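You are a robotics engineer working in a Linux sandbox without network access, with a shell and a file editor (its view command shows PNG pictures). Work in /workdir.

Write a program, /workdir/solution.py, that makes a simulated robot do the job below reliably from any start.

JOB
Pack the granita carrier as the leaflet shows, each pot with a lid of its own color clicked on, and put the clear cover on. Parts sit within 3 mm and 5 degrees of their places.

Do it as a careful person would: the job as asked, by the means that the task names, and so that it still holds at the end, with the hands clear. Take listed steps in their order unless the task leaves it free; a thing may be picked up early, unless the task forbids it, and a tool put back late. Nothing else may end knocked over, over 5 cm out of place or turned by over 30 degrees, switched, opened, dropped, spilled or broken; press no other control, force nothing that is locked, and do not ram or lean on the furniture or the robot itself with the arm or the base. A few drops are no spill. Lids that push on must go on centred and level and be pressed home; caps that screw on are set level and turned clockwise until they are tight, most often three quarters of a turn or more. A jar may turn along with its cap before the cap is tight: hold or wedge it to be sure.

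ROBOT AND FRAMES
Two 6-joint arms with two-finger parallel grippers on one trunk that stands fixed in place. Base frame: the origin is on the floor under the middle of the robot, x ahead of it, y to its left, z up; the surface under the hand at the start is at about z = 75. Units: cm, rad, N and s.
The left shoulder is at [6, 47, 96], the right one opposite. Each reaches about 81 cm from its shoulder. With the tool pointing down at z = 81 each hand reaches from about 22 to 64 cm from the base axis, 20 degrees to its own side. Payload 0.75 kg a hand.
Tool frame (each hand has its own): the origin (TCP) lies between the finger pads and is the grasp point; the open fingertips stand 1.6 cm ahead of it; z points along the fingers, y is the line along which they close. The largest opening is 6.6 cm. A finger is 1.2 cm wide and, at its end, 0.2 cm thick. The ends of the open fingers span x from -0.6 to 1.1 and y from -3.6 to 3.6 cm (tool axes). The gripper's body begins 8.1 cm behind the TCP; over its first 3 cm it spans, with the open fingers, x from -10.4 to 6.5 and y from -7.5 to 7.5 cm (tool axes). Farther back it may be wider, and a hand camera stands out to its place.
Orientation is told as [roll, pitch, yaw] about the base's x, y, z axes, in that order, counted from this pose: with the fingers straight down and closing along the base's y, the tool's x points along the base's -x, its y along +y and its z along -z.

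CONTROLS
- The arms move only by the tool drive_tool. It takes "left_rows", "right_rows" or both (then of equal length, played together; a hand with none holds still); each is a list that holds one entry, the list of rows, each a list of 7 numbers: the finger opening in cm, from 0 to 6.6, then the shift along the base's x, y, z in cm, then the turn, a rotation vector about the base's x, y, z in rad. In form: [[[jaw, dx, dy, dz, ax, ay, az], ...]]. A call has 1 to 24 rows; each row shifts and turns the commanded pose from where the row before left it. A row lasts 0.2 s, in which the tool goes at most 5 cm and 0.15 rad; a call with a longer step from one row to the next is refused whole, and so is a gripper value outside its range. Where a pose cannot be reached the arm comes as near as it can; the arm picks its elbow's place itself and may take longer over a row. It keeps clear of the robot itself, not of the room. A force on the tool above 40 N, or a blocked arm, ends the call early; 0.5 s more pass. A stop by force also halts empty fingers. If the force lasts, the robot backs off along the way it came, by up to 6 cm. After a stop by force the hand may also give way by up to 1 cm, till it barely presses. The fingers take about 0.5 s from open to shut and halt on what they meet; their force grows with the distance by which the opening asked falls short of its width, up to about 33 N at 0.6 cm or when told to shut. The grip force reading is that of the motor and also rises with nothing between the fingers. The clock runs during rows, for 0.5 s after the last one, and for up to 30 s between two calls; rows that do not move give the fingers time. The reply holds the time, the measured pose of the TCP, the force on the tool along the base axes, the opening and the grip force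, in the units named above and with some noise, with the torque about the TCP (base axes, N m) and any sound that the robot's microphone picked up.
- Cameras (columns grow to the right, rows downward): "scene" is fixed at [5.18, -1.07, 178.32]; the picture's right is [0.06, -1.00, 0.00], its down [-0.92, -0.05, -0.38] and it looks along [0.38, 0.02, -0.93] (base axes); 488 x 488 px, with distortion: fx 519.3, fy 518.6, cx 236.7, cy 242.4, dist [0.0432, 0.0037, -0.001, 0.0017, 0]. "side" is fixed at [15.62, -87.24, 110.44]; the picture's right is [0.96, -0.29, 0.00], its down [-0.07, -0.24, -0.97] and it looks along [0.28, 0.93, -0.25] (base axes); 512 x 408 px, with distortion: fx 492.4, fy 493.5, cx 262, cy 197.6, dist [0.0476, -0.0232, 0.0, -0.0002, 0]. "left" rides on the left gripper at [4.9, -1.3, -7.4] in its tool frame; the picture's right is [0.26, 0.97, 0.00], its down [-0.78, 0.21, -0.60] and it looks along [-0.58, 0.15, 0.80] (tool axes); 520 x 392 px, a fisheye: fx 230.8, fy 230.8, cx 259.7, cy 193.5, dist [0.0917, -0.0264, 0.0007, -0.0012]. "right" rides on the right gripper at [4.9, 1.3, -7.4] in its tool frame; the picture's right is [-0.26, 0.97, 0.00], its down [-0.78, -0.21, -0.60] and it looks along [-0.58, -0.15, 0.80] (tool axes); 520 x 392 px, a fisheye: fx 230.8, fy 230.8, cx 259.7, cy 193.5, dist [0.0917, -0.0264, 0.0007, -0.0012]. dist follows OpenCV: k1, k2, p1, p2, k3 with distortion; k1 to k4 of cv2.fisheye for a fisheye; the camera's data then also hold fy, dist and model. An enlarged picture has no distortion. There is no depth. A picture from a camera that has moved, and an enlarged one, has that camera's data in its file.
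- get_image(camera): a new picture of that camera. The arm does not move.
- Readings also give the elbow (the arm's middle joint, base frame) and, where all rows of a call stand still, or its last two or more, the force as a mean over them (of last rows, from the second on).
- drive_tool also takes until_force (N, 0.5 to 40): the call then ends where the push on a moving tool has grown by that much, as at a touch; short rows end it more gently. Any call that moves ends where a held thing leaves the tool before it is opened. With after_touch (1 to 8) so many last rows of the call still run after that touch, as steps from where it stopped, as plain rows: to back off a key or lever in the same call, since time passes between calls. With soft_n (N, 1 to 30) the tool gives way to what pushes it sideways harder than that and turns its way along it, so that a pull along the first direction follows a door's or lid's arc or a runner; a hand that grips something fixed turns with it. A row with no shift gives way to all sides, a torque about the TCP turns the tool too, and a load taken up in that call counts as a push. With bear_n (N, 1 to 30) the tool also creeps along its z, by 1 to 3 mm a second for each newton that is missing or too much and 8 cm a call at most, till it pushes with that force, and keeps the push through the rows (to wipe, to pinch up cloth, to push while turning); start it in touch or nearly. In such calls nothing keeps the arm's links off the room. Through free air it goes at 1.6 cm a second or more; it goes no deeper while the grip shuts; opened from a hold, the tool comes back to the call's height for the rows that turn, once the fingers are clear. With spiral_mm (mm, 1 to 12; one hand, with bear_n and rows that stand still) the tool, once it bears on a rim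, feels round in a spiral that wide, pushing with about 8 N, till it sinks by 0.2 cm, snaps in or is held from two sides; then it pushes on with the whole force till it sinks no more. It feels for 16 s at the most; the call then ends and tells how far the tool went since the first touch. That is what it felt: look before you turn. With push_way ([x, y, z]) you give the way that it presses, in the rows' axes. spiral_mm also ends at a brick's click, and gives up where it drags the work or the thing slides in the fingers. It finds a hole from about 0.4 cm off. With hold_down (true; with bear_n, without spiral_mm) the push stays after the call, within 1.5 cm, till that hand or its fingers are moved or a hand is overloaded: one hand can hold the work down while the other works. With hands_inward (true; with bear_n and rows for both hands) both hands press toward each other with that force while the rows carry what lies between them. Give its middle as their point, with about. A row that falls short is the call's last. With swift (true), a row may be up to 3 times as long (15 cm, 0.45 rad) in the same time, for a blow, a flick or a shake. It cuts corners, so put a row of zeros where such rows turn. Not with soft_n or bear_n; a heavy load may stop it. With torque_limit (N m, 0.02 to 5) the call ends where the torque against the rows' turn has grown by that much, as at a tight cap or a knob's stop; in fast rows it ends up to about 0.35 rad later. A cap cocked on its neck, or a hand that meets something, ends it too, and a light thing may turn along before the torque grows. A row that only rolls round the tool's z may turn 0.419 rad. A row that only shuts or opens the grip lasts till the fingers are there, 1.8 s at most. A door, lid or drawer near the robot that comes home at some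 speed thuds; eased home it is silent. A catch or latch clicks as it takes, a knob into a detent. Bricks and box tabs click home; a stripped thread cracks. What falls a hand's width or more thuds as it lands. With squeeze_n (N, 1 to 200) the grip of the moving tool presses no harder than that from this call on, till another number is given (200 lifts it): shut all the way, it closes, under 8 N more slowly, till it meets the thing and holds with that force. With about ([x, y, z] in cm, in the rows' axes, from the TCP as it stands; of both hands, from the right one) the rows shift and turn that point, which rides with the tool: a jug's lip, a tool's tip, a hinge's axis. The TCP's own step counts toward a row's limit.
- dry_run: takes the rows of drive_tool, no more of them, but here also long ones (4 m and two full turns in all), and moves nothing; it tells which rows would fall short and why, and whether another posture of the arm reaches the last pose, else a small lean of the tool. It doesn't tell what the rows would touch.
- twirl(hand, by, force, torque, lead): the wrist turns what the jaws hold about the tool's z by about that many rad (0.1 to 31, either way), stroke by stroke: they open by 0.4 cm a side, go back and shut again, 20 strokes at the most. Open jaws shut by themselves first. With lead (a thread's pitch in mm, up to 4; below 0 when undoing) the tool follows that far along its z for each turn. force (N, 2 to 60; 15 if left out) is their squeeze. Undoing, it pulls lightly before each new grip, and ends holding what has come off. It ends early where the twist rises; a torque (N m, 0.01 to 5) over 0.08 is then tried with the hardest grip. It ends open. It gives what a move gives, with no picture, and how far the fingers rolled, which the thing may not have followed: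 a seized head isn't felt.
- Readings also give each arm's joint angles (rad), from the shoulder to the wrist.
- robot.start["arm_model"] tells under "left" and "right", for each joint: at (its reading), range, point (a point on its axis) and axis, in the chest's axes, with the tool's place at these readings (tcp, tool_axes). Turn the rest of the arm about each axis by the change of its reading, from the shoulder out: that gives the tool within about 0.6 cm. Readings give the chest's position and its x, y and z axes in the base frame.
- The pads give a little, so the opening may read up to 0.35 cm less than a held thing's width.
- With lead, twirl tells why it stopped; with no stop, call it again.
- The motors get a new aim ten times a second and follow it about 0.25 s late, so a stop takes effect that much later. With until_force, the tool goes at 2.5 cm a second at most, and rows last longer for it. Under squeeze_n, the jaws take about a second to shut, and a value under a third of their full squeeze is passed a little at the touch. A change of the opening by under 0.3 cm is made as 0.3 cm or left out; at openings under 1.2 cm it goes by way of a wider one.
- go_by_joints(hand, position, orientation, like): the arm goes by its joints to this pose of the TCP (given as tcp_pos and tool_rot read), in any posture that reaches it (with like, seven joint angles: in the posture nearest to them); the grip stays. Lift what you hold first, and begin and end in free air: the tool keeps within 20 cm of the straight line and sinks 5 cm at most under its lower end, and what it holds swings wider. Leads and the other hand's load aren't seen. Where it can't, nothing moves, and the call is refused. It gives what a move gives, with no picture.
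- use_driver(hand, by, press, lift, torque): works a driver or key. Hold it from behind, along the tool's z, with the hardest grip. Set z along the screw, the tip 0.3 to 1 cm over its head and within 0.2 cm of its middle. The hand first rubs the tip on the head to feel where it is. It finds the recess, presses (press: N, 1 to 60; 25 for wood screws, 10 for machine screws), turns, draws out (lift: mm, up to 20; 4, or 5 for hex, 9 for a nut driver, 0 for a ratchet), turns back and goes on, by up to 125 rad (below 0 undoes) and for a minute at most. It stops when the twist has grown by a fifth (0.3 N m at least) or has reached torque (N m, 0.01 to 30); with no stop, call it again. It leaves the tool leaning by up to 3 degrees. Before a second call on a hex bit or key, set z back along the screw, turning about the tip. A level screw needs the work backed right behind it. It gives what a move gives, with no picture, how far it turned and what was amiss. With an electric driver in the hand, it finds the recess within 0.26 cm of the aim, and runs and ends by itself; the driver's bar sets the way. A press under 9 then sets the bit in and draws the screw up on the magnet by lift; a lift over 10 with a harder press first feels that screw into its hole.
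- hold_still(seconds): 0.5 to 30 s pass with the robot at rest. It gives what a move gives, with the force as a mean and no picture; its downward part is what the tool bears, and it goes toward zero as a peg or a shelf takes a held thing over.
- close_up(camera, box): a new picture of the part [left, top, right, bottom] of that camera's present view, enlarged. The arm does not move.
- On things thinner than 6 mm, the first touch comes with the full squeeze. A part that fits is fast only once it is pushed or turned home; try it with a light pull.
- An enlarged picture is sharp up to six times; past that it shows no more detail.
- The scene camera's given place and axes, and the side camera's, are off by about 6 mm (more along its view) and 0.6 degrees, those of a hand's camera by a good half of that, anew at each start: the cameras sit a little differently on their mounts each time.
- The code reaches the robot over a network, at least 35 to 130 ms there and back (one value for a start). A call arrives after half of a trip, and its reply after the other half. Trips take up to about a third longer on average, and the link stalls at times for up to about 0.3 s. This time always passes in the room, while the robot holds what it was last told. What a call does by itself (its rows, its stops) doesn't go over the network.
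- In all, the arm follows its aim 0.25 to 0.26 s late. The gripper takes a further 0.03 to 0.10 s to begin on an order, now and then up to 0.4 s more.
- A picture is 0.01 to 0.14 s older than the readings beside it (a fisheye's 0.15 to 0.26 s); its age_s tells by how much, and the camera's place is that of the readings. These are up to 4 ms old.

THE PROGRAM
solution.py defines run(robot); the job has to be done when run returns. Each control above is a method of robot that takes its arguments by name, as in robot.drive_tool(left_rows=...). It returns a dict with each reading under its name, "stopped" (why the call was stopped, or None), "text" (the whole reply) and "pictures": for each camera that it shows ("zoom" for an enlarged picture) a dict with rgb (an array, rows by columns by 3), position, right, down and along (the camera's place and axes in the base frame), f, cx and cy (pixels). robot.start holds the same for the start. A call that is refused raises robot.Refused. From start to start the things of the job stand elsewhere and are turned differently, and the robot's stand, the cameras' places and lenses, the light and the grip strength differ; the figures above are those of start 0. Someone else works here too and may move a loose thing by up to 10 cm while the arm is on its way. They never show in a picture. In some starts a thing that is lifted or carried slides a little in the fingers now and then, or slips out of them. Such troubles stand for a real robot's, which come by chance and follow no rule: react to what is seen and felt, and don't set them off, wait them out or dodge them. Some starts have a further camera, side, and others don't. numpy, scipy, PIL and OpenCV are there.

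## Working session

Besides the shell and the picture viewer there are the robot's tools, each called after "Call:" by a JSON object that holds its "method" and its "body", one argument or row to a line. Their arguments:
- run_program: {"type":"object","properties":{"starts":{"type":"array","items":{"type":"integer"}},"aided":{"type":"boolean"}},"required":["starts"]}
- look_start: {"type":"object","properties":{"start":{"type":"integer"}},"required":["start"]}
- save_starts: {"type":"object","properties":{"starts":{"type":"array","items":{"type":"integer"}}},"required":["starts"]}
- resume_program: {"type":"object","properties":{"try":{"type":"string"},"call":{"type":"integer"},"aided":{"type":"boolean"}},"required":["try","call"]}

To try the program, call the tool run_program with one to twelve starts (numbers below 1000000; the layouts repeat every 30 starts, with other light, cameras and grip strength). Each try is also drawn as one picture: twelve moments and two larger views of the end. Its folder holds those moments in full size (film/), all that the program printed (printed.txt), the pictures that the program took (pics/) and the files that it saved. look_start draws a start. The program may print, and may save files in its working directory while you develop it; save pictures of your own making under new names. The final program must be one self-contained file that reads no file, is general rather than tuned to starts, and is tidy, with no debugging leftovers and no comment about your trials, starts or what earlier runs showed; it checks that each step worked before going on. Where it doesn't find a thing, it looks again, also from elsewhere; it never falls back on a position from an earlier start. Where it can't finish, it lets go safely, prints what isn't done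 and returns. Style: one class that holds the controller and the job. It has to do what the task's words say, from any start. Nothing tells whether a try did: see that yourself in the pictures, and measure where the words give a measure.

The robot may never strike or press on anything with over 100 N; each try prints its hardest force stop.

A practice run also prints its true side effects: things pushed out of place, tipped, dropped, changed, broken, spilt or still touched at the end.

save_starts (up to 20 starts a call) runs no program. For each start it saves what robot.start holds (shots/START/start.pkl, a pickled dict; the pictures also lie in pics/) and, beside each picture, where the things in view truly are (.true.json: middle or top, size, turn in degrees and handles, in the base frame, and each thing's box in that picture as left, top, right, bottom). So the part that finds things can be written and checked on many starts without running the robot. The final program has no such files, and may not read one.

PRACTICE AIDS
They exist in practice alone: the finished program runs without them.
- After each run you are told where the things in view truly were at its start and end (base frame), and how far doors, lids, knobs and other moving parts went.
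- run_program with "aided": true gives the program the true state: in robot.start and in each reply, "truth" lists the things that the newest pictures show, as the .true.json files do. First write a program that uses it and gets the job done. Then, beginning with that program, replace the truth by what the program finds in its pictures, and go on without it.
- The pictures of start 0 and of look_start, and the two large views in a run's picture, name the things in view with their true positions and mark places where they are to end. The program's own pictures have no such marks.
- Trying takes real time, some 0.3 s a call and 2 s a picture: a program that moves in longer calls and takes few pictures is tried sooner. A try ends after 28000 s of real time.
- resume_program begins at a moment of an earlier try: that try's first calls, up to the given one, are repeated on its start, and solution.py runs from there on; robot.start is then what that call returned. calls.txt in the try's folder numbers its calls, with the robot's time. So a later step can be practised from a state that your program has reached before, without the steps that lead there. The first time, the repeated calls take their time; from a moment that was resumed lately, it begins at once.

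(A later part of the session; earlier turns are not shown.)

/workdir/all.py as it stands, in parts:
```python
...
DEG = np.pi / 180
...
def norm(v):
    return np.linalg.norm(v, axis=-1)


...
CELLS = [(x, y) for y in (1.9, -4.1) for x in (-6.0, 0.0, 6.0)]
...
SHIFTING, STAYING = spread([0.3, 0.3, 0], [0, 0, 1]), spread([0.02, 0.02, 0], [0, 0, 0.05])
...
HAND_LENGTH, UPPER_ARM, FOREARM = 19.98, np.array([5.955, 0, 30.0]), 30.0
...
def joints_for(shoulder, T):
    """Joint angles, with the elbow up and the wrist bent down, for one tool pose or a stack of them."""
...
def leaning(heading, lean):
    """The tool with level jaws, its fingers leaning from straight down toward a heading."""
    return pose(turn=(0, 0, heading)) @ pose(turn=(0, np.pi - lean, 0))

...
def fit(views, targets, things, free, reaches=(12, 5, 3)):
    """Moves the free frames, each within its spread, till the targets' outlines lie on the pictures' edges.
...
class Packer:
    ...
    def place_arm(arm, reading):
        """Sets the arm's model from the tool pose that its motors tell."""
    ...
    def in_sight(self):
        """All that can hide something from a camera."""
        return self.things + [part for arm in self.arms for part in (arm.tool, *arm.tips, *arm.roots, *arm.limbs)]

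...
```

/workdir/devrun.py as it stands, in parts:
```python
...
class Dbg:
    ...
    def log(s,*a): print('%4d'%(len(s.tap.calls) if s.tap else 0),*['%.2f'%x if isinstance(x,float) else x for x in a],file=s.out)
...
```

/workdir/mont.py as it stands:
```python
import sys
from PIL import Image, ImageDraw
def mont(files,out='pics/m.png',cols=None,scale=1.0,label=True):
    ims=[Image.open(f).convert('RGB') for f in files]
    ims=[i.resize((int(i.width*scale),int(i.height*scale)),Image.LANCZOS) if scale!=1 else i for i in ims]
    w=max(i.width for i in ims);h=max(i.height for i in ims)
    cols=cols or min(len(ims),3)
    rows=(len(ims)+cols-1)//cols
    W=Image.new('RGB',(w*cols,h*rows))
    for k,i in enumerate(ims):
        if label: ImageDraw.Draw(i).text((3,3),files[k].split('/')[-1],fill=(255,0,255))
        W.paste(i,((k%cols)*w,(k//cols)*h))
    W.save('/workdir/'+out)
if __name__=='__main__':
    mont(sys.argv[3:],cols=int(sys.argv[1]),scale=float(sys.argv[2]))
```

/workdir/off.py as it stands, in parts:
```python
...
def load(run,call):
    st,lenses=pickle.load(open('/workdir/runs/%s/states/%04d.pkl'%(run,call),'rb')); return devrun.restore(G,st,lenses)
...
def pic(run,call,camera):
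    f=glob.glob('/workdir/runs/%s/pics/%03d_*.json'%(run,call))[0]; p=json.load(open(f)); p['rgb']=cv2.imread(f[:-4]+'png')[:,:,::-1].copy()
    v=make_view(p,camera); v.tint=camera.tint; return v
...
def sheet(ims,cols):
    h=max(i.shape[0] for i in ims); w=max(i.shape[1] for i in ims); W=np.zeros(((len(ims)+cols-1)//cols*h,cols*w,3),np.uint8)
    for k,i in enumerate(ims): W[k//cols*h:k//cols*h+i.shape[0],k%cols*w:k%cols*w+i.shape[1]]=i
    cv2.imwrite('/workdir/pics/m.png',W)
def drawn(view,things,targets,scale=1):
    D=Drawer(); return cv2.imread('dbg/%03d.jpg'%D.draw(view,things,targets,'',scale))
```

View /workdir/runs/035_start29/film.png

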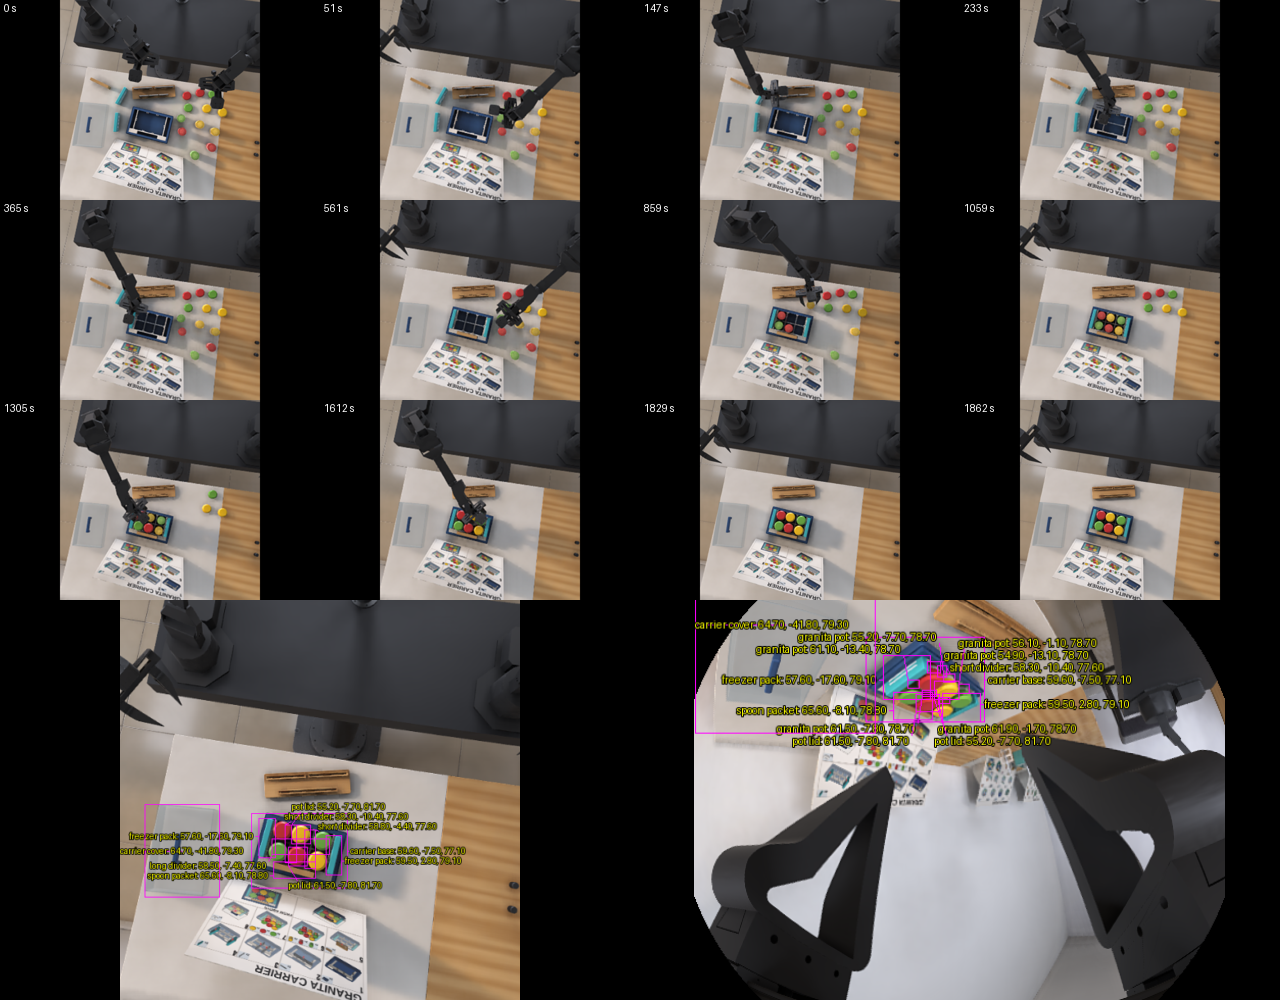

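```bash
cd /workdir && python3 mont.py 3 1.0 runs/035_start29/dbg/{168,171,178,169,176,177}.jpg
```

```text
(no output)
```

View /workdir/pics/m.png

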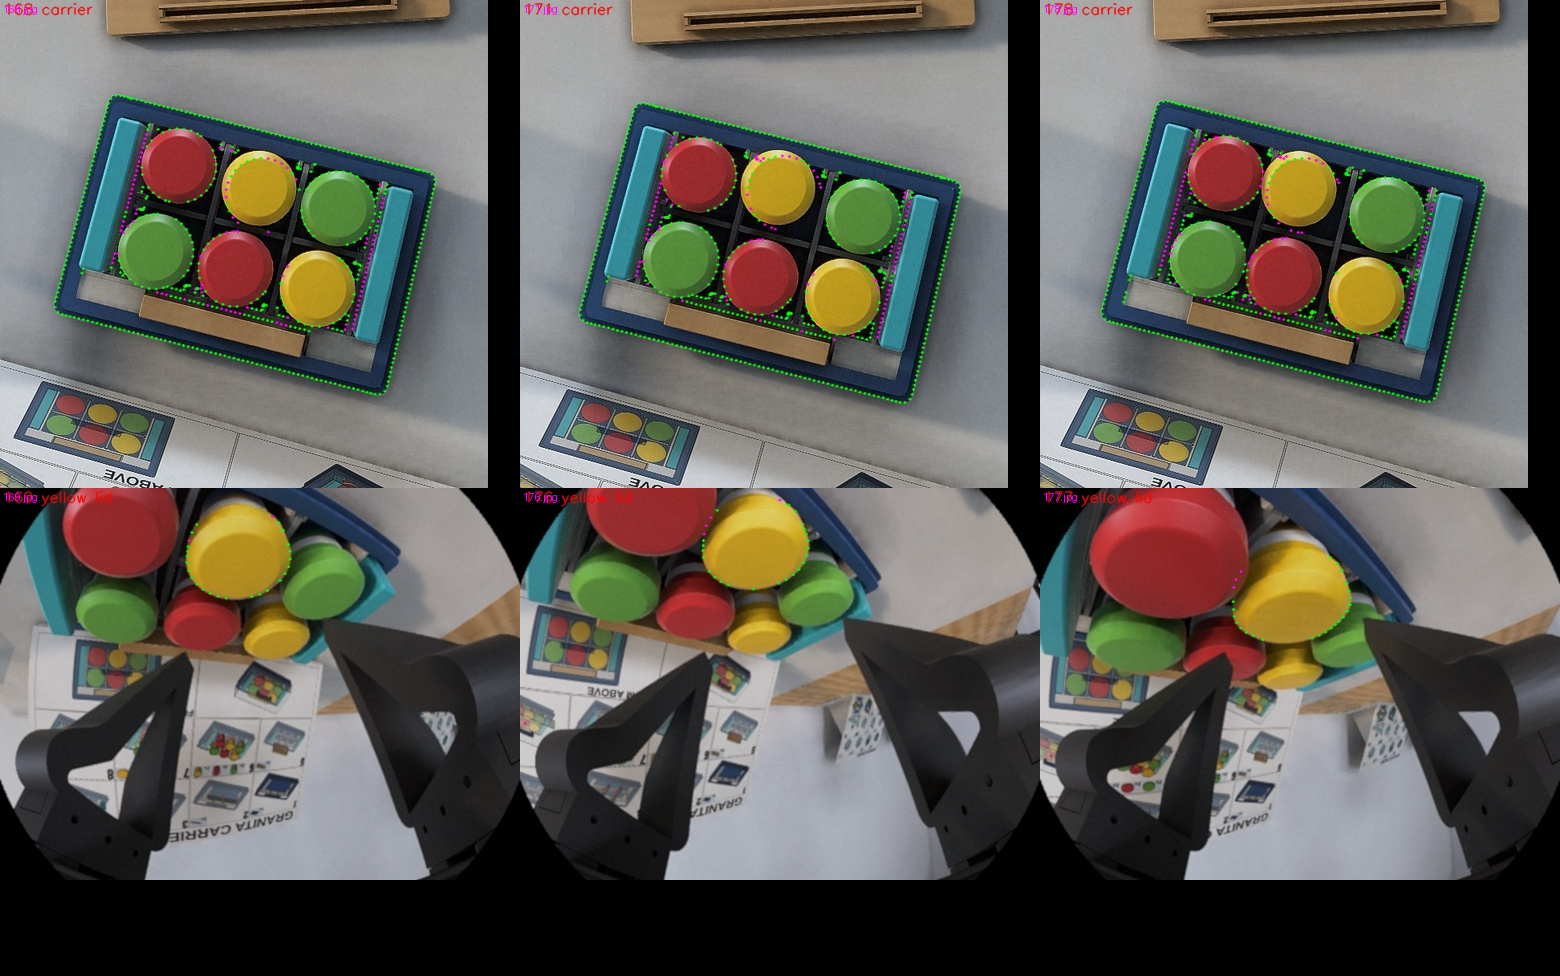

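```bash
cd /workdir && cat src/b_shapes.py; ls runs | tail -50 | tr '\n' ' '; cat edit.py
```

```text
# ----------------------------------------------------------------------------
# Shapes: every thing is a list of coloured convex solids
# ----------------------------------------------------------------------------

PAINT = dict(table=(185, 185, 185), white=(225, 225, 222), grey=(150, 155, 165), black=(50, 50, 52),
             blue=(52, 78, 122), teal=(62, 165, 175), wood=(170, 130, 86),
             red=(185, 52, 57), green=(97, 160, 68), yellow=(215, 170, 42))
PAINTS = list(PAINT)
FIRST_HUE = PAINTS.index("blue")
FLAVOURS = ("red", "green", "yellow")
LOG_PAINT, LOG_SHADE, LOG_GLINT = (np.log(light * np.array(list(PAINT.values())) + 12) for light in (1.0, 0.25, 1.8))


def solid(paint, corners, pitch=0.35):
    """A convex solid with its face planes and with points spaced along its edges."""
    hull = ConvexHull(np.array(corners, float))
    points, tangents, faces = [], [], []
    for face, (triangle, others) in enumerate(zip(hull.simplices, hull.neighbors)):
        for k, other in enumerate(others):
            normals = hull.equations[[face, other], :3]
            if other > face and normals[0] @ normals[1] < 0.99995:
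                a, b = hull.points[np.delete(triangle, k)]
                count = max(1, round(norm(b - a) / pitch))
                points += list(a + np.outer((np.arange(count) + 0.5) / count, b - a))
                tangents += [(b - a) / norm(b - a)] * count
                faces += [normals] * count
    vertices = hull.points[hull.vertices]
    low, high = vertices.min(0), vertices.max(0)
    distinct = np.unique(hull.equations.round(4) + 0.0, axis=0, return_index=True)[1]
    return Record(paint=PAINTS.index(paint), planes=hull.equations[distinct], vertices=vertices,
                  low=low, high=high, middle=(low + high) / 2, radius=norm(vertices - (low + high) / 2).max(),
                  points=np.array(points), tangents=np.array(tangents), faces=np.array(faces))


def block(paint, xs, ys, zs, bevel=(0, 0, 0)):
    """A box whose upper edges across x and y and whose upright edges may be bevelled."""
    (x0, x1), (y0, y1), (z0, z1), (bx, by, bz) = sorted(xs), sorted(ys), zs, bevel
    corners = []
    for z, dx, dy in ((z0, 0, 0), (z1 - max(bx, by), 0, 0), (z1, bx, by)):
        for (x, sx), (y, sy) in itertools.product(((x0 + dx, 1), (x1 - dx, -1)), ((y0 + dy, 1), (y1 - dy, -1))):
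            corners += [(x + sx * bz * a, y + sy * bz * b, z) for a, b in ((0, 1), (0.3, 0.3), (1, 0))]
    return solid(paint, np.unique(np.round(corners, 4), axis=0))


def turned(paint, *rings):
    """A round solid from (radius, height) rings."""
    angles = np.arange(32) * np.pi / 16
    return solid(paint, [(1.003 * r * np.cos(a), 1.003 * r * np.sin(a), z) for r, z in rings for a in angles], 0.45)


def rounded(paint, xs, ys, zs, radius):
    """A box with all edges rounded."""
    ways = np.array([w for w in itertools.product((0, 1), repeat=3) if any(w)], float)
    ways *= 1.03 / norm(ways)[:, None] * np.where(ways.sum(1) == 1, 1 / 1.03, 1)[:, None]
    middle, half = np.mean([xs, ys, zs], 1), np.ptp([xs, ys, zs], axis=1) / 2
    return solid(paint, [middle + np.multiply(signs, half - radius + radius * way)
                         for signs in itertools.product((-1, 1), repeat=3) for way in ways])


def bounds(solids):
    return np.min([part.low for part in solids], 0), np.max([part.high for part in solids], 0)


def pierces(middle, radius, rays):
    return np.flatnonzero(middle @ middle - np.maximum(rays @ middle, 0) ** 2 < radius ** 2)


def cast(things, origin, rays):
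    """Depth, paint and owner of what each ray from the origin meets first."""
    depth = np.full(len(rays), np.inf)
    paint = np.zeros(len(rays), int)
    owner = np.full(len(rays), -1)
    for index, thing in enumerate(things):
        back = inverse(world(thing))
        start, ways = apply(back, origin), rays @ back[:3, :3].T
        low, high = bounds(thing.shape)
        close = pierces((low + high) / 2 - start, norm(high - low) / 2, ways)
        for part in thing.shape if len(close) else ():
            near = close[pierces(part.middle - start, part.radius, ways[close])]
            if not len(near):
                continue
            rate = part.planes[:, :3] @ ways[near].T
            rate[rate == 0] = 1e-12
            cross = -(part.planes[:, :3] @ start + part.planes[:, 3])[:, None] / rate
            enter = np.where(rate < 0, cross, -np.inf).max(0)
            hit = (enter > 0) & (enter < np.where(rate > 0, cross, np.inf).min(0)) & (enter < depth[near])
            depth[near[hit]], paint[near[hit]], owner[near[hit]] = enter[hit], part.paint, index
    return depth, paint, owner


def clearance(poses, points, things, cap=2.0):
    """For each pose of a cloud of points: how far it keeps from the things, up to cap."""
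    poses = np.reshape(poses, (-1, 4, 4))
    cloud = (points @ poses[:, :3, :3].transpose(0, 2, 1) + poses[:, None, :3, 3]).reshape(-1, 3)
    room = np.full(len(cloud), cap)
    for thing in things:
        T, (low, high) = world(thing), bounds(thing.hull)
        corners = apply(T, list(itertools.product(*zip(low, high))))
        near = np.flatnonzero(cloud[:, 2] < corners[:, 2].max() + cap)
        near = near[((cloud[near] > corners.min(0) - cap) & (cloud[near] < corners.max(0) + cap)).all(1)]
        local = apply(inverse(T), cloud[near])
        for part in thing.hull if len(near) else ():
            beyond = norm(np.maximum(np.maximum(part.low - local, local - part.high), 0))
            inner = beyond < cap
            depth = (local[inner] @ part.planes[:, :3].T + part.planes[:, 3]).max(1, initial=-np.inf)
            depth = np.where(beyond[inner] > 0, np.maximum(depth, beyond[inner]), depth)
            room[near[inner]] = np.minimum(room[near[inner]], depth)
    return room.reshape(len(poses), -1).min(1)


def skin(solids, pitch):
    """Points about a pitch apart on the edges and faces of solids."""
    points = []
    for part in solids:
        for a, b, c in part.vertices[ConvexHull(part.vertices).simplices]:
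            count = int(max(norm(a - b), norm(b - c), norm(c - a)) / pitch * 2) + 1
            points += [(i * a + j * b + (count - i - j) * c) / count
                       for i in range(count + 1) for j in range(count + 1 - i)]
    points = np.vstack([part.vertices for part in solids] + [part.points for part in solids] + [points])
    kept = np.unique(np.floor(points / pitch), axis=0, return_index=True)[1]
    return points[kept]
024_start5 025_start5 026_start5 027_start0 027_start1 027_start2 027_start3 027_start4 027_start6 028_start0 028_start1 028_start10 028_start11 028_start12 028_start13 028_start16 028_start2 028_start5 028_start7 028_start8 028_start9 029_start2 030_start14 030_start15 030_start17 030_start18 030_start19 030_start2 030_start20 030_start21 030_start22 030_start23 030_start24 030_start9 031_start17 032_start17 033_start17 034_start17 035_start25 035_start26 035_start27 035_start28 035_start29 035_start30 035_start32 035_start33 035_start34 035_start43 035_start47 035_start49 def sub(f,a,b,n=1):
    f='/workdir/src/'+[x for x in __import__('os').listdir('/workdir/src') if x.startswith(f)][0]
    s=open(f).read(); assert s.count(a)>=1,(f,a); assert n!=1 or s.count(a)==1,('many',f,a); open(f,'w').write(s.replace(a,b))
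def between(f,a,b,new):
    f='/workdir/src/'+[x for x in __import__('os').listdir('/workdir/src') if x.startswith(f)][0]
    s=open(f).read(); i=s.index(a); j=s.index(b,i+1) if b else len(s); open(f,'w').write(s[:i]+new+s[j:])
```

```bash
cd /workdir && cat > revs.py <<'E'
from off import *
import re
def reviews(runs,steps=(5,)):
    for f in sorted(sum((glob.glob(f'runs/{r}_start*/log.txt') for r in runs),[])):
        run=f.split('/')[1]; call=None
        for l in open(f):
            m=re.match(r' *\d+ PACK step (\d) call (\d+)',l)
            if m: step,call=int(m.group(1)),int(m.group(2))
            if ' REVIEW ' in l and step in steps:
                n=int(l.split()[0]); yield run,call,n,step
def setup(run,call,n):
    P=load(run,call)
    for a in P.arms:
        T=leaning(-65*DEG*a.side,45*DEG); T[:3,3]=(28.,52.*a.side,125.)+HAND_LENGTH*T[:3,2]; a.q=joints_for(a.shoulder,T); P.place_arm(a,T)
    return P,pic(run,n,P.scene)
E
cat > t40.py <<'E'
from revs import *
ims=[]
for run,call,n,step in reviews(['030','035']):
    P,view=setup(run,call,n); things=[s.filled for s in P.steps[step]]; movers=[t.parent for t in things]
    free=[(P.carrier,SHIFTING),*((t,t.play) for t in movers)]
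    T0=[m.T.copy() for m in movers]
    r=fit([view],[P.carrier,*things],P.in_sight(),free,(10,5,3))
    e=np.array([m.T[:2,3]-min(CELLS,key=lambda c:norm(m.T[:2,3]-c)) for m in movers])*10
    print(run,n,r.share,norm(e).round(1))
    if r.share[1:].min()<.75: ims.append(drawn(view,P.in_sight(),things))
sheet(ims[:12],4)
E
time python3 t40.py
```

```text
Traceback (most recent call last):
  File "/workdir/t40.py", line 4, in <module>
    P,view=setup(run,call,n); things=[s.filled for s in P.steps[step]]; movers=[t.parent for t in things]
           ~~~~~^^^^^^^^^^^^
  File "/workdir/revs.py", line 15, in setup
    return P,pic(run,n,P.scene)
             ~~~^^^^^^^^^^^^^^^
  File "/workdir/off.py", line 10, in pic
    f=glob.glob('/workdir/runs/%s/pics/%03d_*.json'%(run,call))[0]; p=json.load(open(f)); p['rgb']=cv2.imread(f[:-4]+'png')[:,:,::-1].copy()
      ~~~~~~~~~~~~~~~~~~~~~~~~~~~~~~~~~~~~~~~~~~~~~~~~~~~~~~~~~^^^
IndexError: list index out of range

real	0m7.077s
user	0m6.507s
sys	0m0.335s
```

```bash
cd /workdir && for r in runs/030_start* runs/035_start*; do echo -n "$r:$(ls $r/pics | wc -l) "; done; ls runs/035_start29/pics | tail -5; df -h /workdir | tail -1
```

```text
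runs/030_start14:368 runs/030_start15:382 runs/030_start17:292 runs/030_start18:380 runs/030_start19:372 runs/030_start2:420 runs/030_start20:374 runs/030_start21:376 runs/030_start22:394 runs/030_start23:466 runs/030_start24:398 runs/030_start9:412 runs/035_start25:448 runs/035_start26:400 runs/035_start27:386 runs/035_start28:418 runs/035_start29:478 runs/035_start30:404 runs/035_start32:460 runs/035_start33:424 runs/035_start34:474 runs/035_start43:532 runs/035_start47:394 runs/035_start49:392 955_zoom.png
992_left.json
992_left.png
994_left.json
994_left.png
/dev/vda        252G  6.6G   75G   9% /
```

```bash
cd /workdir && python3 - <<'E'
s=open('revs.py').read()
s=s.replace("    return P,pic(run,n,P.scene)","    n=min((int(os.path.basename(f).split('_')[0]) for f in glob.glob(f'runs/{run}/pics/*_zoom.json')),key=lambda k:abs(k-n-.1))\n    return P,pic(run,n,P.scene)")
open('revs.py','w').write(s)
E
time python3 t40.py
```

```text
030_start14 833 [0.66 0.96 0.95 1.   1.   0.52 0.52] [0.8 0.3 0.4 0.3 6.6 4.1]
030_start15 907 [0.69 0.84 0.18 0.85 0.5  0.15 0.41] [1.3 1.2 1.7 1.7 2.6 3.9]
030_start15 908 [0.69 0.84 0.15 0.85 0.55 0.22 0.35] [1.3 0.6 1.7 1.8 2.7 4.1]
030_start15 909 [0.69 0.84 0.15 0.81 0.5  0.18 0.41] [1.3 0.6 1.7 1.7 2.8 3.8]
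030_start18 892 [0.65 0.96 0.76 0.27 0.63 0.41 0.26] [0.8 0.8 5.8 0.8 2.1 3.3]
030_start18 933 [0.68 1.   0.65 0.74 0.14 0.79 0.36] [0.8 1.  2.4 0.4 2.1 1.9]
030_start19 830 [0.64 1.   0.77 0.83 0.91 0.32 0.5 ] [1.3 0.7 2.  0.8 4.5 3.5]
030_start19 873 [0.83 1.   0.8  0.82 0.87 0.86 0.89] [1.3 0.7 1.9 0.8 1.5 1.9]
030_start2 1030 [0.77 0.97 0.96 0.95 0.96 0.69 0.45] [ 0.7  2.3  1.8  1.9 11.3  3.7]
030_start2 1069 [0.76 0.97 0.96 0.95 0.97 0.84 0.65] [0.7 2.3 1.7 1.8 1.8 9.2]
030_start2 1070 [0.76 0.97 0.96 0.95 0.97 0.81 0.71] [0.7 2.3 1.8 1.9 1.8 9.3]
030_start2 1071 [0.75 0.97 0.96 0.95 0.97 0.81 0.71] [0.7 2.3 1.8 1.9 1.8 9.3]
030_start2 1072 [0.76 0.97 0.96 0.95 0.97 0.81 0.71] [0.7 2.3 1.8 1.9 1.8 9.3]
030_start20 837 [0.65 0.96 0.87 0.44 0.36 0.29 0.18] [0.9 0.7 2.7 1.5 3.1 4.7]
030_start20 858 [0.64 0.96 0.91 0.96 0.25 0.95 0.41] [0.9 0.6 2.5 2.9 1.7 0.5]
030_start22 902 [0.59 0.9  0.68 0.79 0.79 0.18 0.27] [0.5 1.3 1.5 1.2 0.9 2.7]
030_start22 926 [0.63 0.9  0.68 0.5  0.62 0.64 0.32] [0.5 1.3 1.6 1.2 1.  2.3]
030_start23 930 [0.62 0.85 0.1  0.85 0.43 0.1  0.32] [1.6 5.4 1.6 1.2 0.9 3.8]
030_start23 931 [0.62 0.85 0.21 0.85 0.43 0.24 0.14] [1.6 2.8 1.6 1.3 6.1 1.5]
030_start23 932 [0.62 0.85 0.19 0.85 0.47 0.08 0.17] [1.6 2.9 1.6 1.1 1.1 1.6]
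030_start24 913 [0.67 1.   0.75 0.53 0.68 0.56 0.24] [1.3 0.6 0.6 1.6 2.4 4. ]
030_start24 936 [0.66 1.   0.64 0.53 0.68 0.54 0.24] [1.3 0.6 0.6 1.6 2.3 4.2]
030_start24 959 [0.85 1.   0.78 0.59 0.73 0.83 1.  ] [1.2 0.6 0.5 1.6 2.6 0.7]
030_start9 983 [0.62 0.46 0.   0.08 0.41 0.22 0.21] [2.7 0.5 1.5 1.7 1.8 1.7]
030_start9 1026 [0.55 0.5  0.05 0.03 0.46 0.1  0.18] [2.7 4.2 1.4 1.3 3.9 4.6]
035_start25 967 [0.69 0.52 0.   0.   0.5  0.41 0.26] [2.3 0.6 0.2 1.4 4.8 4.3]
035_start25 987 [0.64 1.   1.   0.96 0.96 0.46 0.48] [2.3 1.5 1.2 1.6 1.3 3.4]
035_start25 1005 [0.63 1.   1.   1.   0.91 0.52 0.3 ] [2.3 1.5 1.2 1.6 1.6 3.2]
035_start26 834 [0.7  0.87 0.88 0.83 0.95 0.58 0.43] [1.1 2.1 1.8 1.5 1.4 9.7]
035_start26 871 [0.72 0.92 0.91 0.9  0.96 0.58 0.5 ] [1.2 2.1 1.8 1.5 1.4 8. ]
035_start27 769 [0.72 1.   0.83 0.96 0.96 0.5  0.75] [1.7 0.5 1.6 1.3 6.3 4.7]
035_start27 792 [0.71 0.97 0.88 0.93 0.96 0.35 0.5 ] [1.6 0.6 1.5 1.2 0.4 4.2]
035_start28 836 [0.71 0.95 0.91 0.39 0.81 0.68 0.22] [1.  2.7 1.  1.2 4.7 3.4]
035_start28 878 [0.69 0.95 0.91 0.87 0.73 0.11 0.36] [1.  2.7 1.  1.1 1.3 2. ]
035_start28 879 [0.68 0.95 0.87 0.83 0.73 0.11 0.33] [1.  2.8 1.  1.1 1.4 1.5]
035_start29 1069 [0.7  0.86 0.44 0.46 0.95 0.   0.15] [2.2 5.6 1.8 0.6 0.5 1.7]
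035_start29 1092 [0.69 0.86 0.62 0.46 0.9  0.   0.04] [2.2 1.1 1.7 0.6 0.5 4.9]
035_start29 1150 [0.84 0.86 0.71 0.91 0.85 0.33 1.  ] [2.2 1.2 3.3 0.6 2.1 0.5]
035_start30 863 [0.77 1.   0.86 0.79 0.89 0.39 0.21] [1.4 0.6 1.6 1.3 3.3 2. ]
035_start32 1051 [0.64 0.8  0.65 0.85 0.9  0.41 0.54] [1.5 2.3 1.  0.7 6.1 6.1]
035_start32 1072 [0.66 0.8  0.69 0.3  0.78 0.38 0.43] [1.6 2.1 0.9 0.8 1.4 6.6]
035_start33 848 [0.66 0.95 0.52 0.86 0.26 0.46 0.06] [2.4 0.5 1.9 1.1 3.1 3.4]
035_start33 874 [0.62 0.95 0.96 0.86 0.32 0.97 0.29] [2.4 0.5 2.  1.6 1.6 1.1]
035_start33 875 [0.63 0.95 1.   0.86 0.32 0.97 0.33] [2.4 0.5 1.9 1.6 1.6 1.3]
035_start34 1064 [0.6  0.46 0.15 0.2  0.23 0.1  0.21] [2.5 2.5 1.9 0.3 0.7 8.1]
035_start34 1065 [0.61 0.43 0.14 0.21 0.24 0.1  0.11] [2.8 2.8 2.6 0.4 0.8 4.6]
035_start34 1089 [0.6  0.45 0.14 0.21 0.25 0.09 0.22] [2.8 3.1 1.9 0.3 1.  7.6]
035_start34 1106 [0.6  0.9  0.59 0.29 0.37 0.04 0.19] [2.2 3.  1.6 0.3 1.6 3.4]
035_start43 1092 [0.51 1.   0.44 0.86 0.38 0.28 0.07] [1.8 1.  1.8 1.3 1.  1.6]
035_start43 1129 [0.51 1.   0.5  1.   0.58 0.33 0.15] [1.8 1.2 1.8 1.4 1.3 0.6]
035_start47 765 [0.73 1.   0.84 0.91 0.73 0.33 0.32] [1.7 2.2 1.6 0.8 4.2 4.5]
035_start47 766 [0.74 1.   0.84 0.91 0.88 0.33 0.28] [1.7 2.2 1.6 0.9 4.3 7.6]
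035_start47 767 [0.74 1.   0.84 0.91 0.67 0.21 0.28] [1.7 2.2 1.6 0.8 3.1 7.5]
035_start49 791 [0.75 1.   0.95 0.96 1.   0.62 0.64] [1.4 1.6 2.3 0.4 4.7 5.5]
035_start49 810 [0.66 1.   0.95 0.72 1.   0.04 0.5 ] [1.4 1.6 2.3 0.4 2.5 8.6]
035_start49 811 [0.66 1.   0.95 0.76 1.   0.08 0.5 ] [1.4 1.6 2.3 0.4 2.4 8.5]
real	0m52.483s
user	0m51.795s
sys	0m0.464s
```

```bash
cd /workdir && ls runs/035_start29/pics | grep -E '^1[01]' | grep png | tr '\n' ' '; sed -n '1060,1072p' runs/035_start29/calls.txt | cut -c1-100; grep -n "REVIEW" runs/035_start29/log.txt | cut -c1-40
```

```text
1001_left.png 1015_right.png 1017_right.png 101_right.png 1024_right.png 1025_zoom.png 1027_right.png 1028_zoom.png 103_zoom.png 104_zoom.png 1061_left.png 1063_left.png 1071_left.png 1084_right.png 1086_right.png 1094_right.png 1095_zoom.png 1097_right.png 1098_zoom.png 1131_zoom.png 1133_right.png 1135_right.png 1154_zoom.png 1156_right.png 1158_right.png 1176_right.png 1178_right.png 1197_right.png 1199_right.png 1060 1632.9 s drive_tool
1061 1633.9 s drive_tool
1062 1634.9 s drive_tool
1063 1635.9 s drive_tool
1064 1636.9 s drive_tool
1065 1638.6 s drive_tool
1066 1640.4 s drive_tool
1067 1644.2 s drive_tool
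1068 1645.1 s go_by_joints
1069 1645.2 s close_up
1070 1651.8 s drive_tool
1071 1651.9 s get_image
1072 1653.6 s drive_tool
54: 111 REVIEW [0.99 1.  ] [ 0.01 -1.14 
91: 200 REVIEW [0.96 0.78 1.  ] [  30.1 
135: 311 REVIEW [0.96 0.98 1.  ] [ 102.0
155: 349 REVIEW [0.97 0.98] [-0.03  6.09
248: 669 REVIEW [0.85 1.   0.39 0.71 0.4
370:1069 REVIEW [0.82 0.86 0.71 1.   0.9
377:1092 REVIEW [0.84 0.86 0.71 0.87 0.9
392:1150 REVIEW [0.83 0.88 0.76 0.81 0.8
```

```bash
cd /workdir && python3 - <<'E'
s=open('revs.py').read()
i=s.index("    n=min("); 
s=s[:i]+'''    calls=pickle.load(open(f'runs/{run}/calls.pkl','rb')); k=sum(c[0]=='close_up' for c in calls[:n])
    n=sorted(int(os.path.basename(f).split('_')[0]) for f in glob.glob(f'runs/{run}/pics/*_zoom.json'))[k-1]
    return P,pic(run,n,P.scene)
'''
open('revs.py','w').write(s)
E
time python3 t40.py | cut -c5-
```

```text
start14 833 [0.78 0.96 0.95 1.   0.95 0.9  0.9 ] [0.9 0.3 0.4 0.4 1.7 0.9]
start15 907 [0.9  1.   0.85 0.85 0.86 0.87 0.87] [1.2 0.8 1.7 1.8 1.3 0.9]
start15 908 [0.89 0.96 0.85 0.88 0.82 0.88 0.94] [1.2 0.8 1.8 1.9 1.3 0.9]
start15 909 [0.9  0.96 0.85 0.85 0.82 0.92 0.94] [1.3 0.7 1.7 1.9 1.3 0.9]
start18 892 [0.88 1.   0.72 0.74 0.86 0.79 0.91] [0.7 0.8 2.4 0.8 2.2 1.4]
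start18 933 [0.87 1.   0.76 0.89 0.79 0.73 0.91] [0.8 0.8 0.5 0.9 1.5 1.4]
start19 830 [0.82 1.   0.8  0.83 0.83 0.91 0.89] [1.3 0.7 1.9 0.8 1.5 1.9]
start19 873 [0.83 0.91 0.82 0.79 0.86 0.71 0.93] [1.5 0.8 1.1 0.9 1.5 0.2]
start2 1030 [0.87 0.97 0.92 0.95 0.97 0.92 0.88] [0.7 2.3 1.8 1.6 1.8 2. ]
start2 1069 [0.85 0.97 0.89 1.   0.97 0.92 0.95] [0.7 0.4 1.7 1.6 1.8 0.2]
start2 1070 [0.84 0.97 0.89 0.95 0.97 0.96 0.95] [0.7 0.4 1.8 1.6 1.8 0.2]
start2 1071 [0.84 0.97 0.89 0.95 0.97 0.93 0.95] [0.7 0.4 1.8 1.6 1.9 0.2]
start2 1072 [0.84 0.97 0.89 0.95 0.97 0.96 0.95] [0.7 0.4 1.8 1.6 1.9 0.2]
start20 837 [0.8  0.96 0.91 0.89 0.95 0.89 0.91] [0.9 0.6 2.6 1.6 1.6 0.6]
start20 858 [0.81 0.96 0.91 0.97 0.95 0.91 0.91] [0.9 0.6 0.4 1.6 1.5 0.6]
start22 902 [0.77 0.9  0.75 0.84 0.75 0.82 1.  ] [0.4 1.2 1.5 1.1 0.7 2.8]
start22 926 [0.78 0.9  0.75 0.8  0.82 0.77 1.  ] [0.5 1.3 1.7 1.2 0.8 0.9]
start23 930 [0.87 0.88 0.92 0.85 0.9  0.92 0.9 ] [1.6 2.  1.6 0.8 1.6 1.4]
start23 931 [0.88 0.85 0.96 0.89 0.86 0.71 0.84] [1.6 2.  1.5 0.8 1.4 1.5]
start23 932 [0.86 0.85 0.88 0.89 0.89 0.92 0.9 ] [1.6 2.1 1.6 0.8 1.5 1.4]
start24 913 [0.85 1.   0.83 0.65 0.68 0.84 1.  ] [1.2 0.6 0.6 1.5 2.5 0.7]
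start24 936 [0.86 0.96 0.67 0.53 0.73 0.86 1.  ] [1.2 0.6 0.6 1.6 2.5 0.6]
start24 959 [0.87 0.92 0.72 0.59 0.68 0.86 1.  ] [1.2 0.6 0.6 1.6 0.6 0.6]
start9 983 [0.82 0.81 1.   0.77 0.91 1.   0.89] [2.6 0.7 1.6 1.6 1.7 1.9]
start9 1026 [0.81 0.82 0.95 0.75 0.87 1.   0.91] [0.7 0.7 1.6 1.7 1.8 0.7]
start25 967 [0.85 1.   1.   1.   0.96 0.93 0.88] [2.3 1.5 1.2 1.5 2.2 1.3]
start25 987 [0.85 0.95 1.   1.   1.   0.89 0.92] [2.  1.6 1.3 1.5 2.  1.3]
start25 1005 [0.85 1.   1.   1.   1.   0.89 0.92] [1.1 1.6 1.3 1.5 2.1 1.3]
start26 834 [0.85 0.87 0.88 0.86 0.96 0.81 1.  ] [1.1 2.2 1.8 1.6 1.4 1.2]
start26 871 [0.86 0.87 0.82 0.92 0.95 0.81 1.  ] [1.1 0.6 0.6 1.6 1.4 1.2]
start27 769 [0.87 1.   0.86 0.96 0.91 0.88 0.83] [1.6 0.5 1.5 1.2 0.6 2.7]
start27 792 [0.87 0.97 0.87 0.96 0.96 0.88 0.86] [1.6 0.5 1.6 1.2 0.6 0.5]
start28 836 [0.81 1.   0.87 0.91 0.83 0.95 0.96] [1.  2.9 1.  1.1 3.6 1.7]
start28 878 [0.81 1.   0.9  0.91 0.88 0.96 0.96] [1.  2.  1.  1.1 0.9 1.7]
start28 879 [0.82 1.   0.83 0.91 0.92 0.96 1.  ] [1.  2.  1.  1.1 0.8 1.7]
start29 1069 [0.82 0.86 0.71 1.   0.95 0.59 1.  ] [2.2 1.1 1.7 0.7 6.5 0.4]
start29 1092 [0.84 0.86 0.71 0.87 0.9  0.43 1.  ] [2.2 1.2 3.2 0.7 2.4 0.5]
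start29 1150 [0.83 0.88 0.76 0.81 0.85 0.5  1.  ] [3.5 0.9 0.7 0.6 1.9 0.5]
start30 863 [0.87 1.   0.76 0.79 0.89 0.91 1.  ] [1.4 0.4 1.6 1.4 1.8 1.2]
start32 1051 [0.84 0.76 0.69 0.82 0.78 0.9  0.96] [1.5 2.4 1.3 0.6 1.  1.5]
start32 1072 [0.83 0.76 0.79 0.86 0.79 0.9  0.96] [1.4 1.  1.2 0.7 0.9 1.6]
start33 848 [0.84 0.95 0.96 0.86 0.91 1.   1.  ] [2.4 0.5 1.8 1.2 1.6 0.9]
start33 874 [0.85 0.95 0.96 0.95 0.87 0.93 1.  ] [2.4 0.5 0.6 1.1 1.6 0.9]
start33 875 [0.84 0.95 0.96 0.87 0.91 1.   1.  ] [2.4 0.5 0.6 1.1 1.6 0.9]
start34 1064 [0.87 0.83 1.   0.94 0.93 0.9  0.96] [2.1 2.9 1.7 0.3 0.8 1.1]
start34 1065 [0.87 0.83 1.   0.89 0.89 0.89 0.96] [2.1 2.9 1.8 0.3 0.7 1.2]
start34 1089 [0.87 0.87 1.   0.84 0.89 0.95 0.96] [2.1 2.9 1.9 0.3 0.6 1.1]
start34 1106 [0.87 0.86 1.   0.76 0.89 1.   0.96] [2.1 2.9 1.8 0.3 0.6 1.1]
start43 1092 [0.81 1.   0.88 0.96 0.92 0.89 1.  ] [1.8 1.4 1.8 1.4 0.8 1.1]
start43 1129 [0.82 1.   0.93 0.97 0.92 0.94 0.96] [0.3 1.6 0.7 1.3 0.7 1.1]
start47 765 [0.83 1.   0.79 0.91 0.81 0.87 0.95] [1.7 2.2 1.6 0.6 1.6 1.5]
start47 766 [0.84 1.   0.77 0.91 0.89 0.83 0.95] [1.7 2.2 1.6 0.7 1.6 1.5]
start47 767 [0.84 1.   0.79 0.91 0.78 0.87 0.95] [1.7 2.3 1.6 0.6 1.6 1.5]
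start49 791 [0.88 1.   0.95 0.96 1.   0.89 0.86] [1.4 1.6 2.3 0.4 2.7 0.8]
start49 810 [0.88 1.   0.95 1.   1.   0.85 0.86] [1.4 1.6 0.7 0.3 2.7 0.8]
start49 811 [0.88 1.   0.95 1.   1.   0.85 0.86] [1.4 1.6 0.7 0.3 2.7 0.8]
real	0m49.356s
user	0m48.695s
sys	0m0.431s
```

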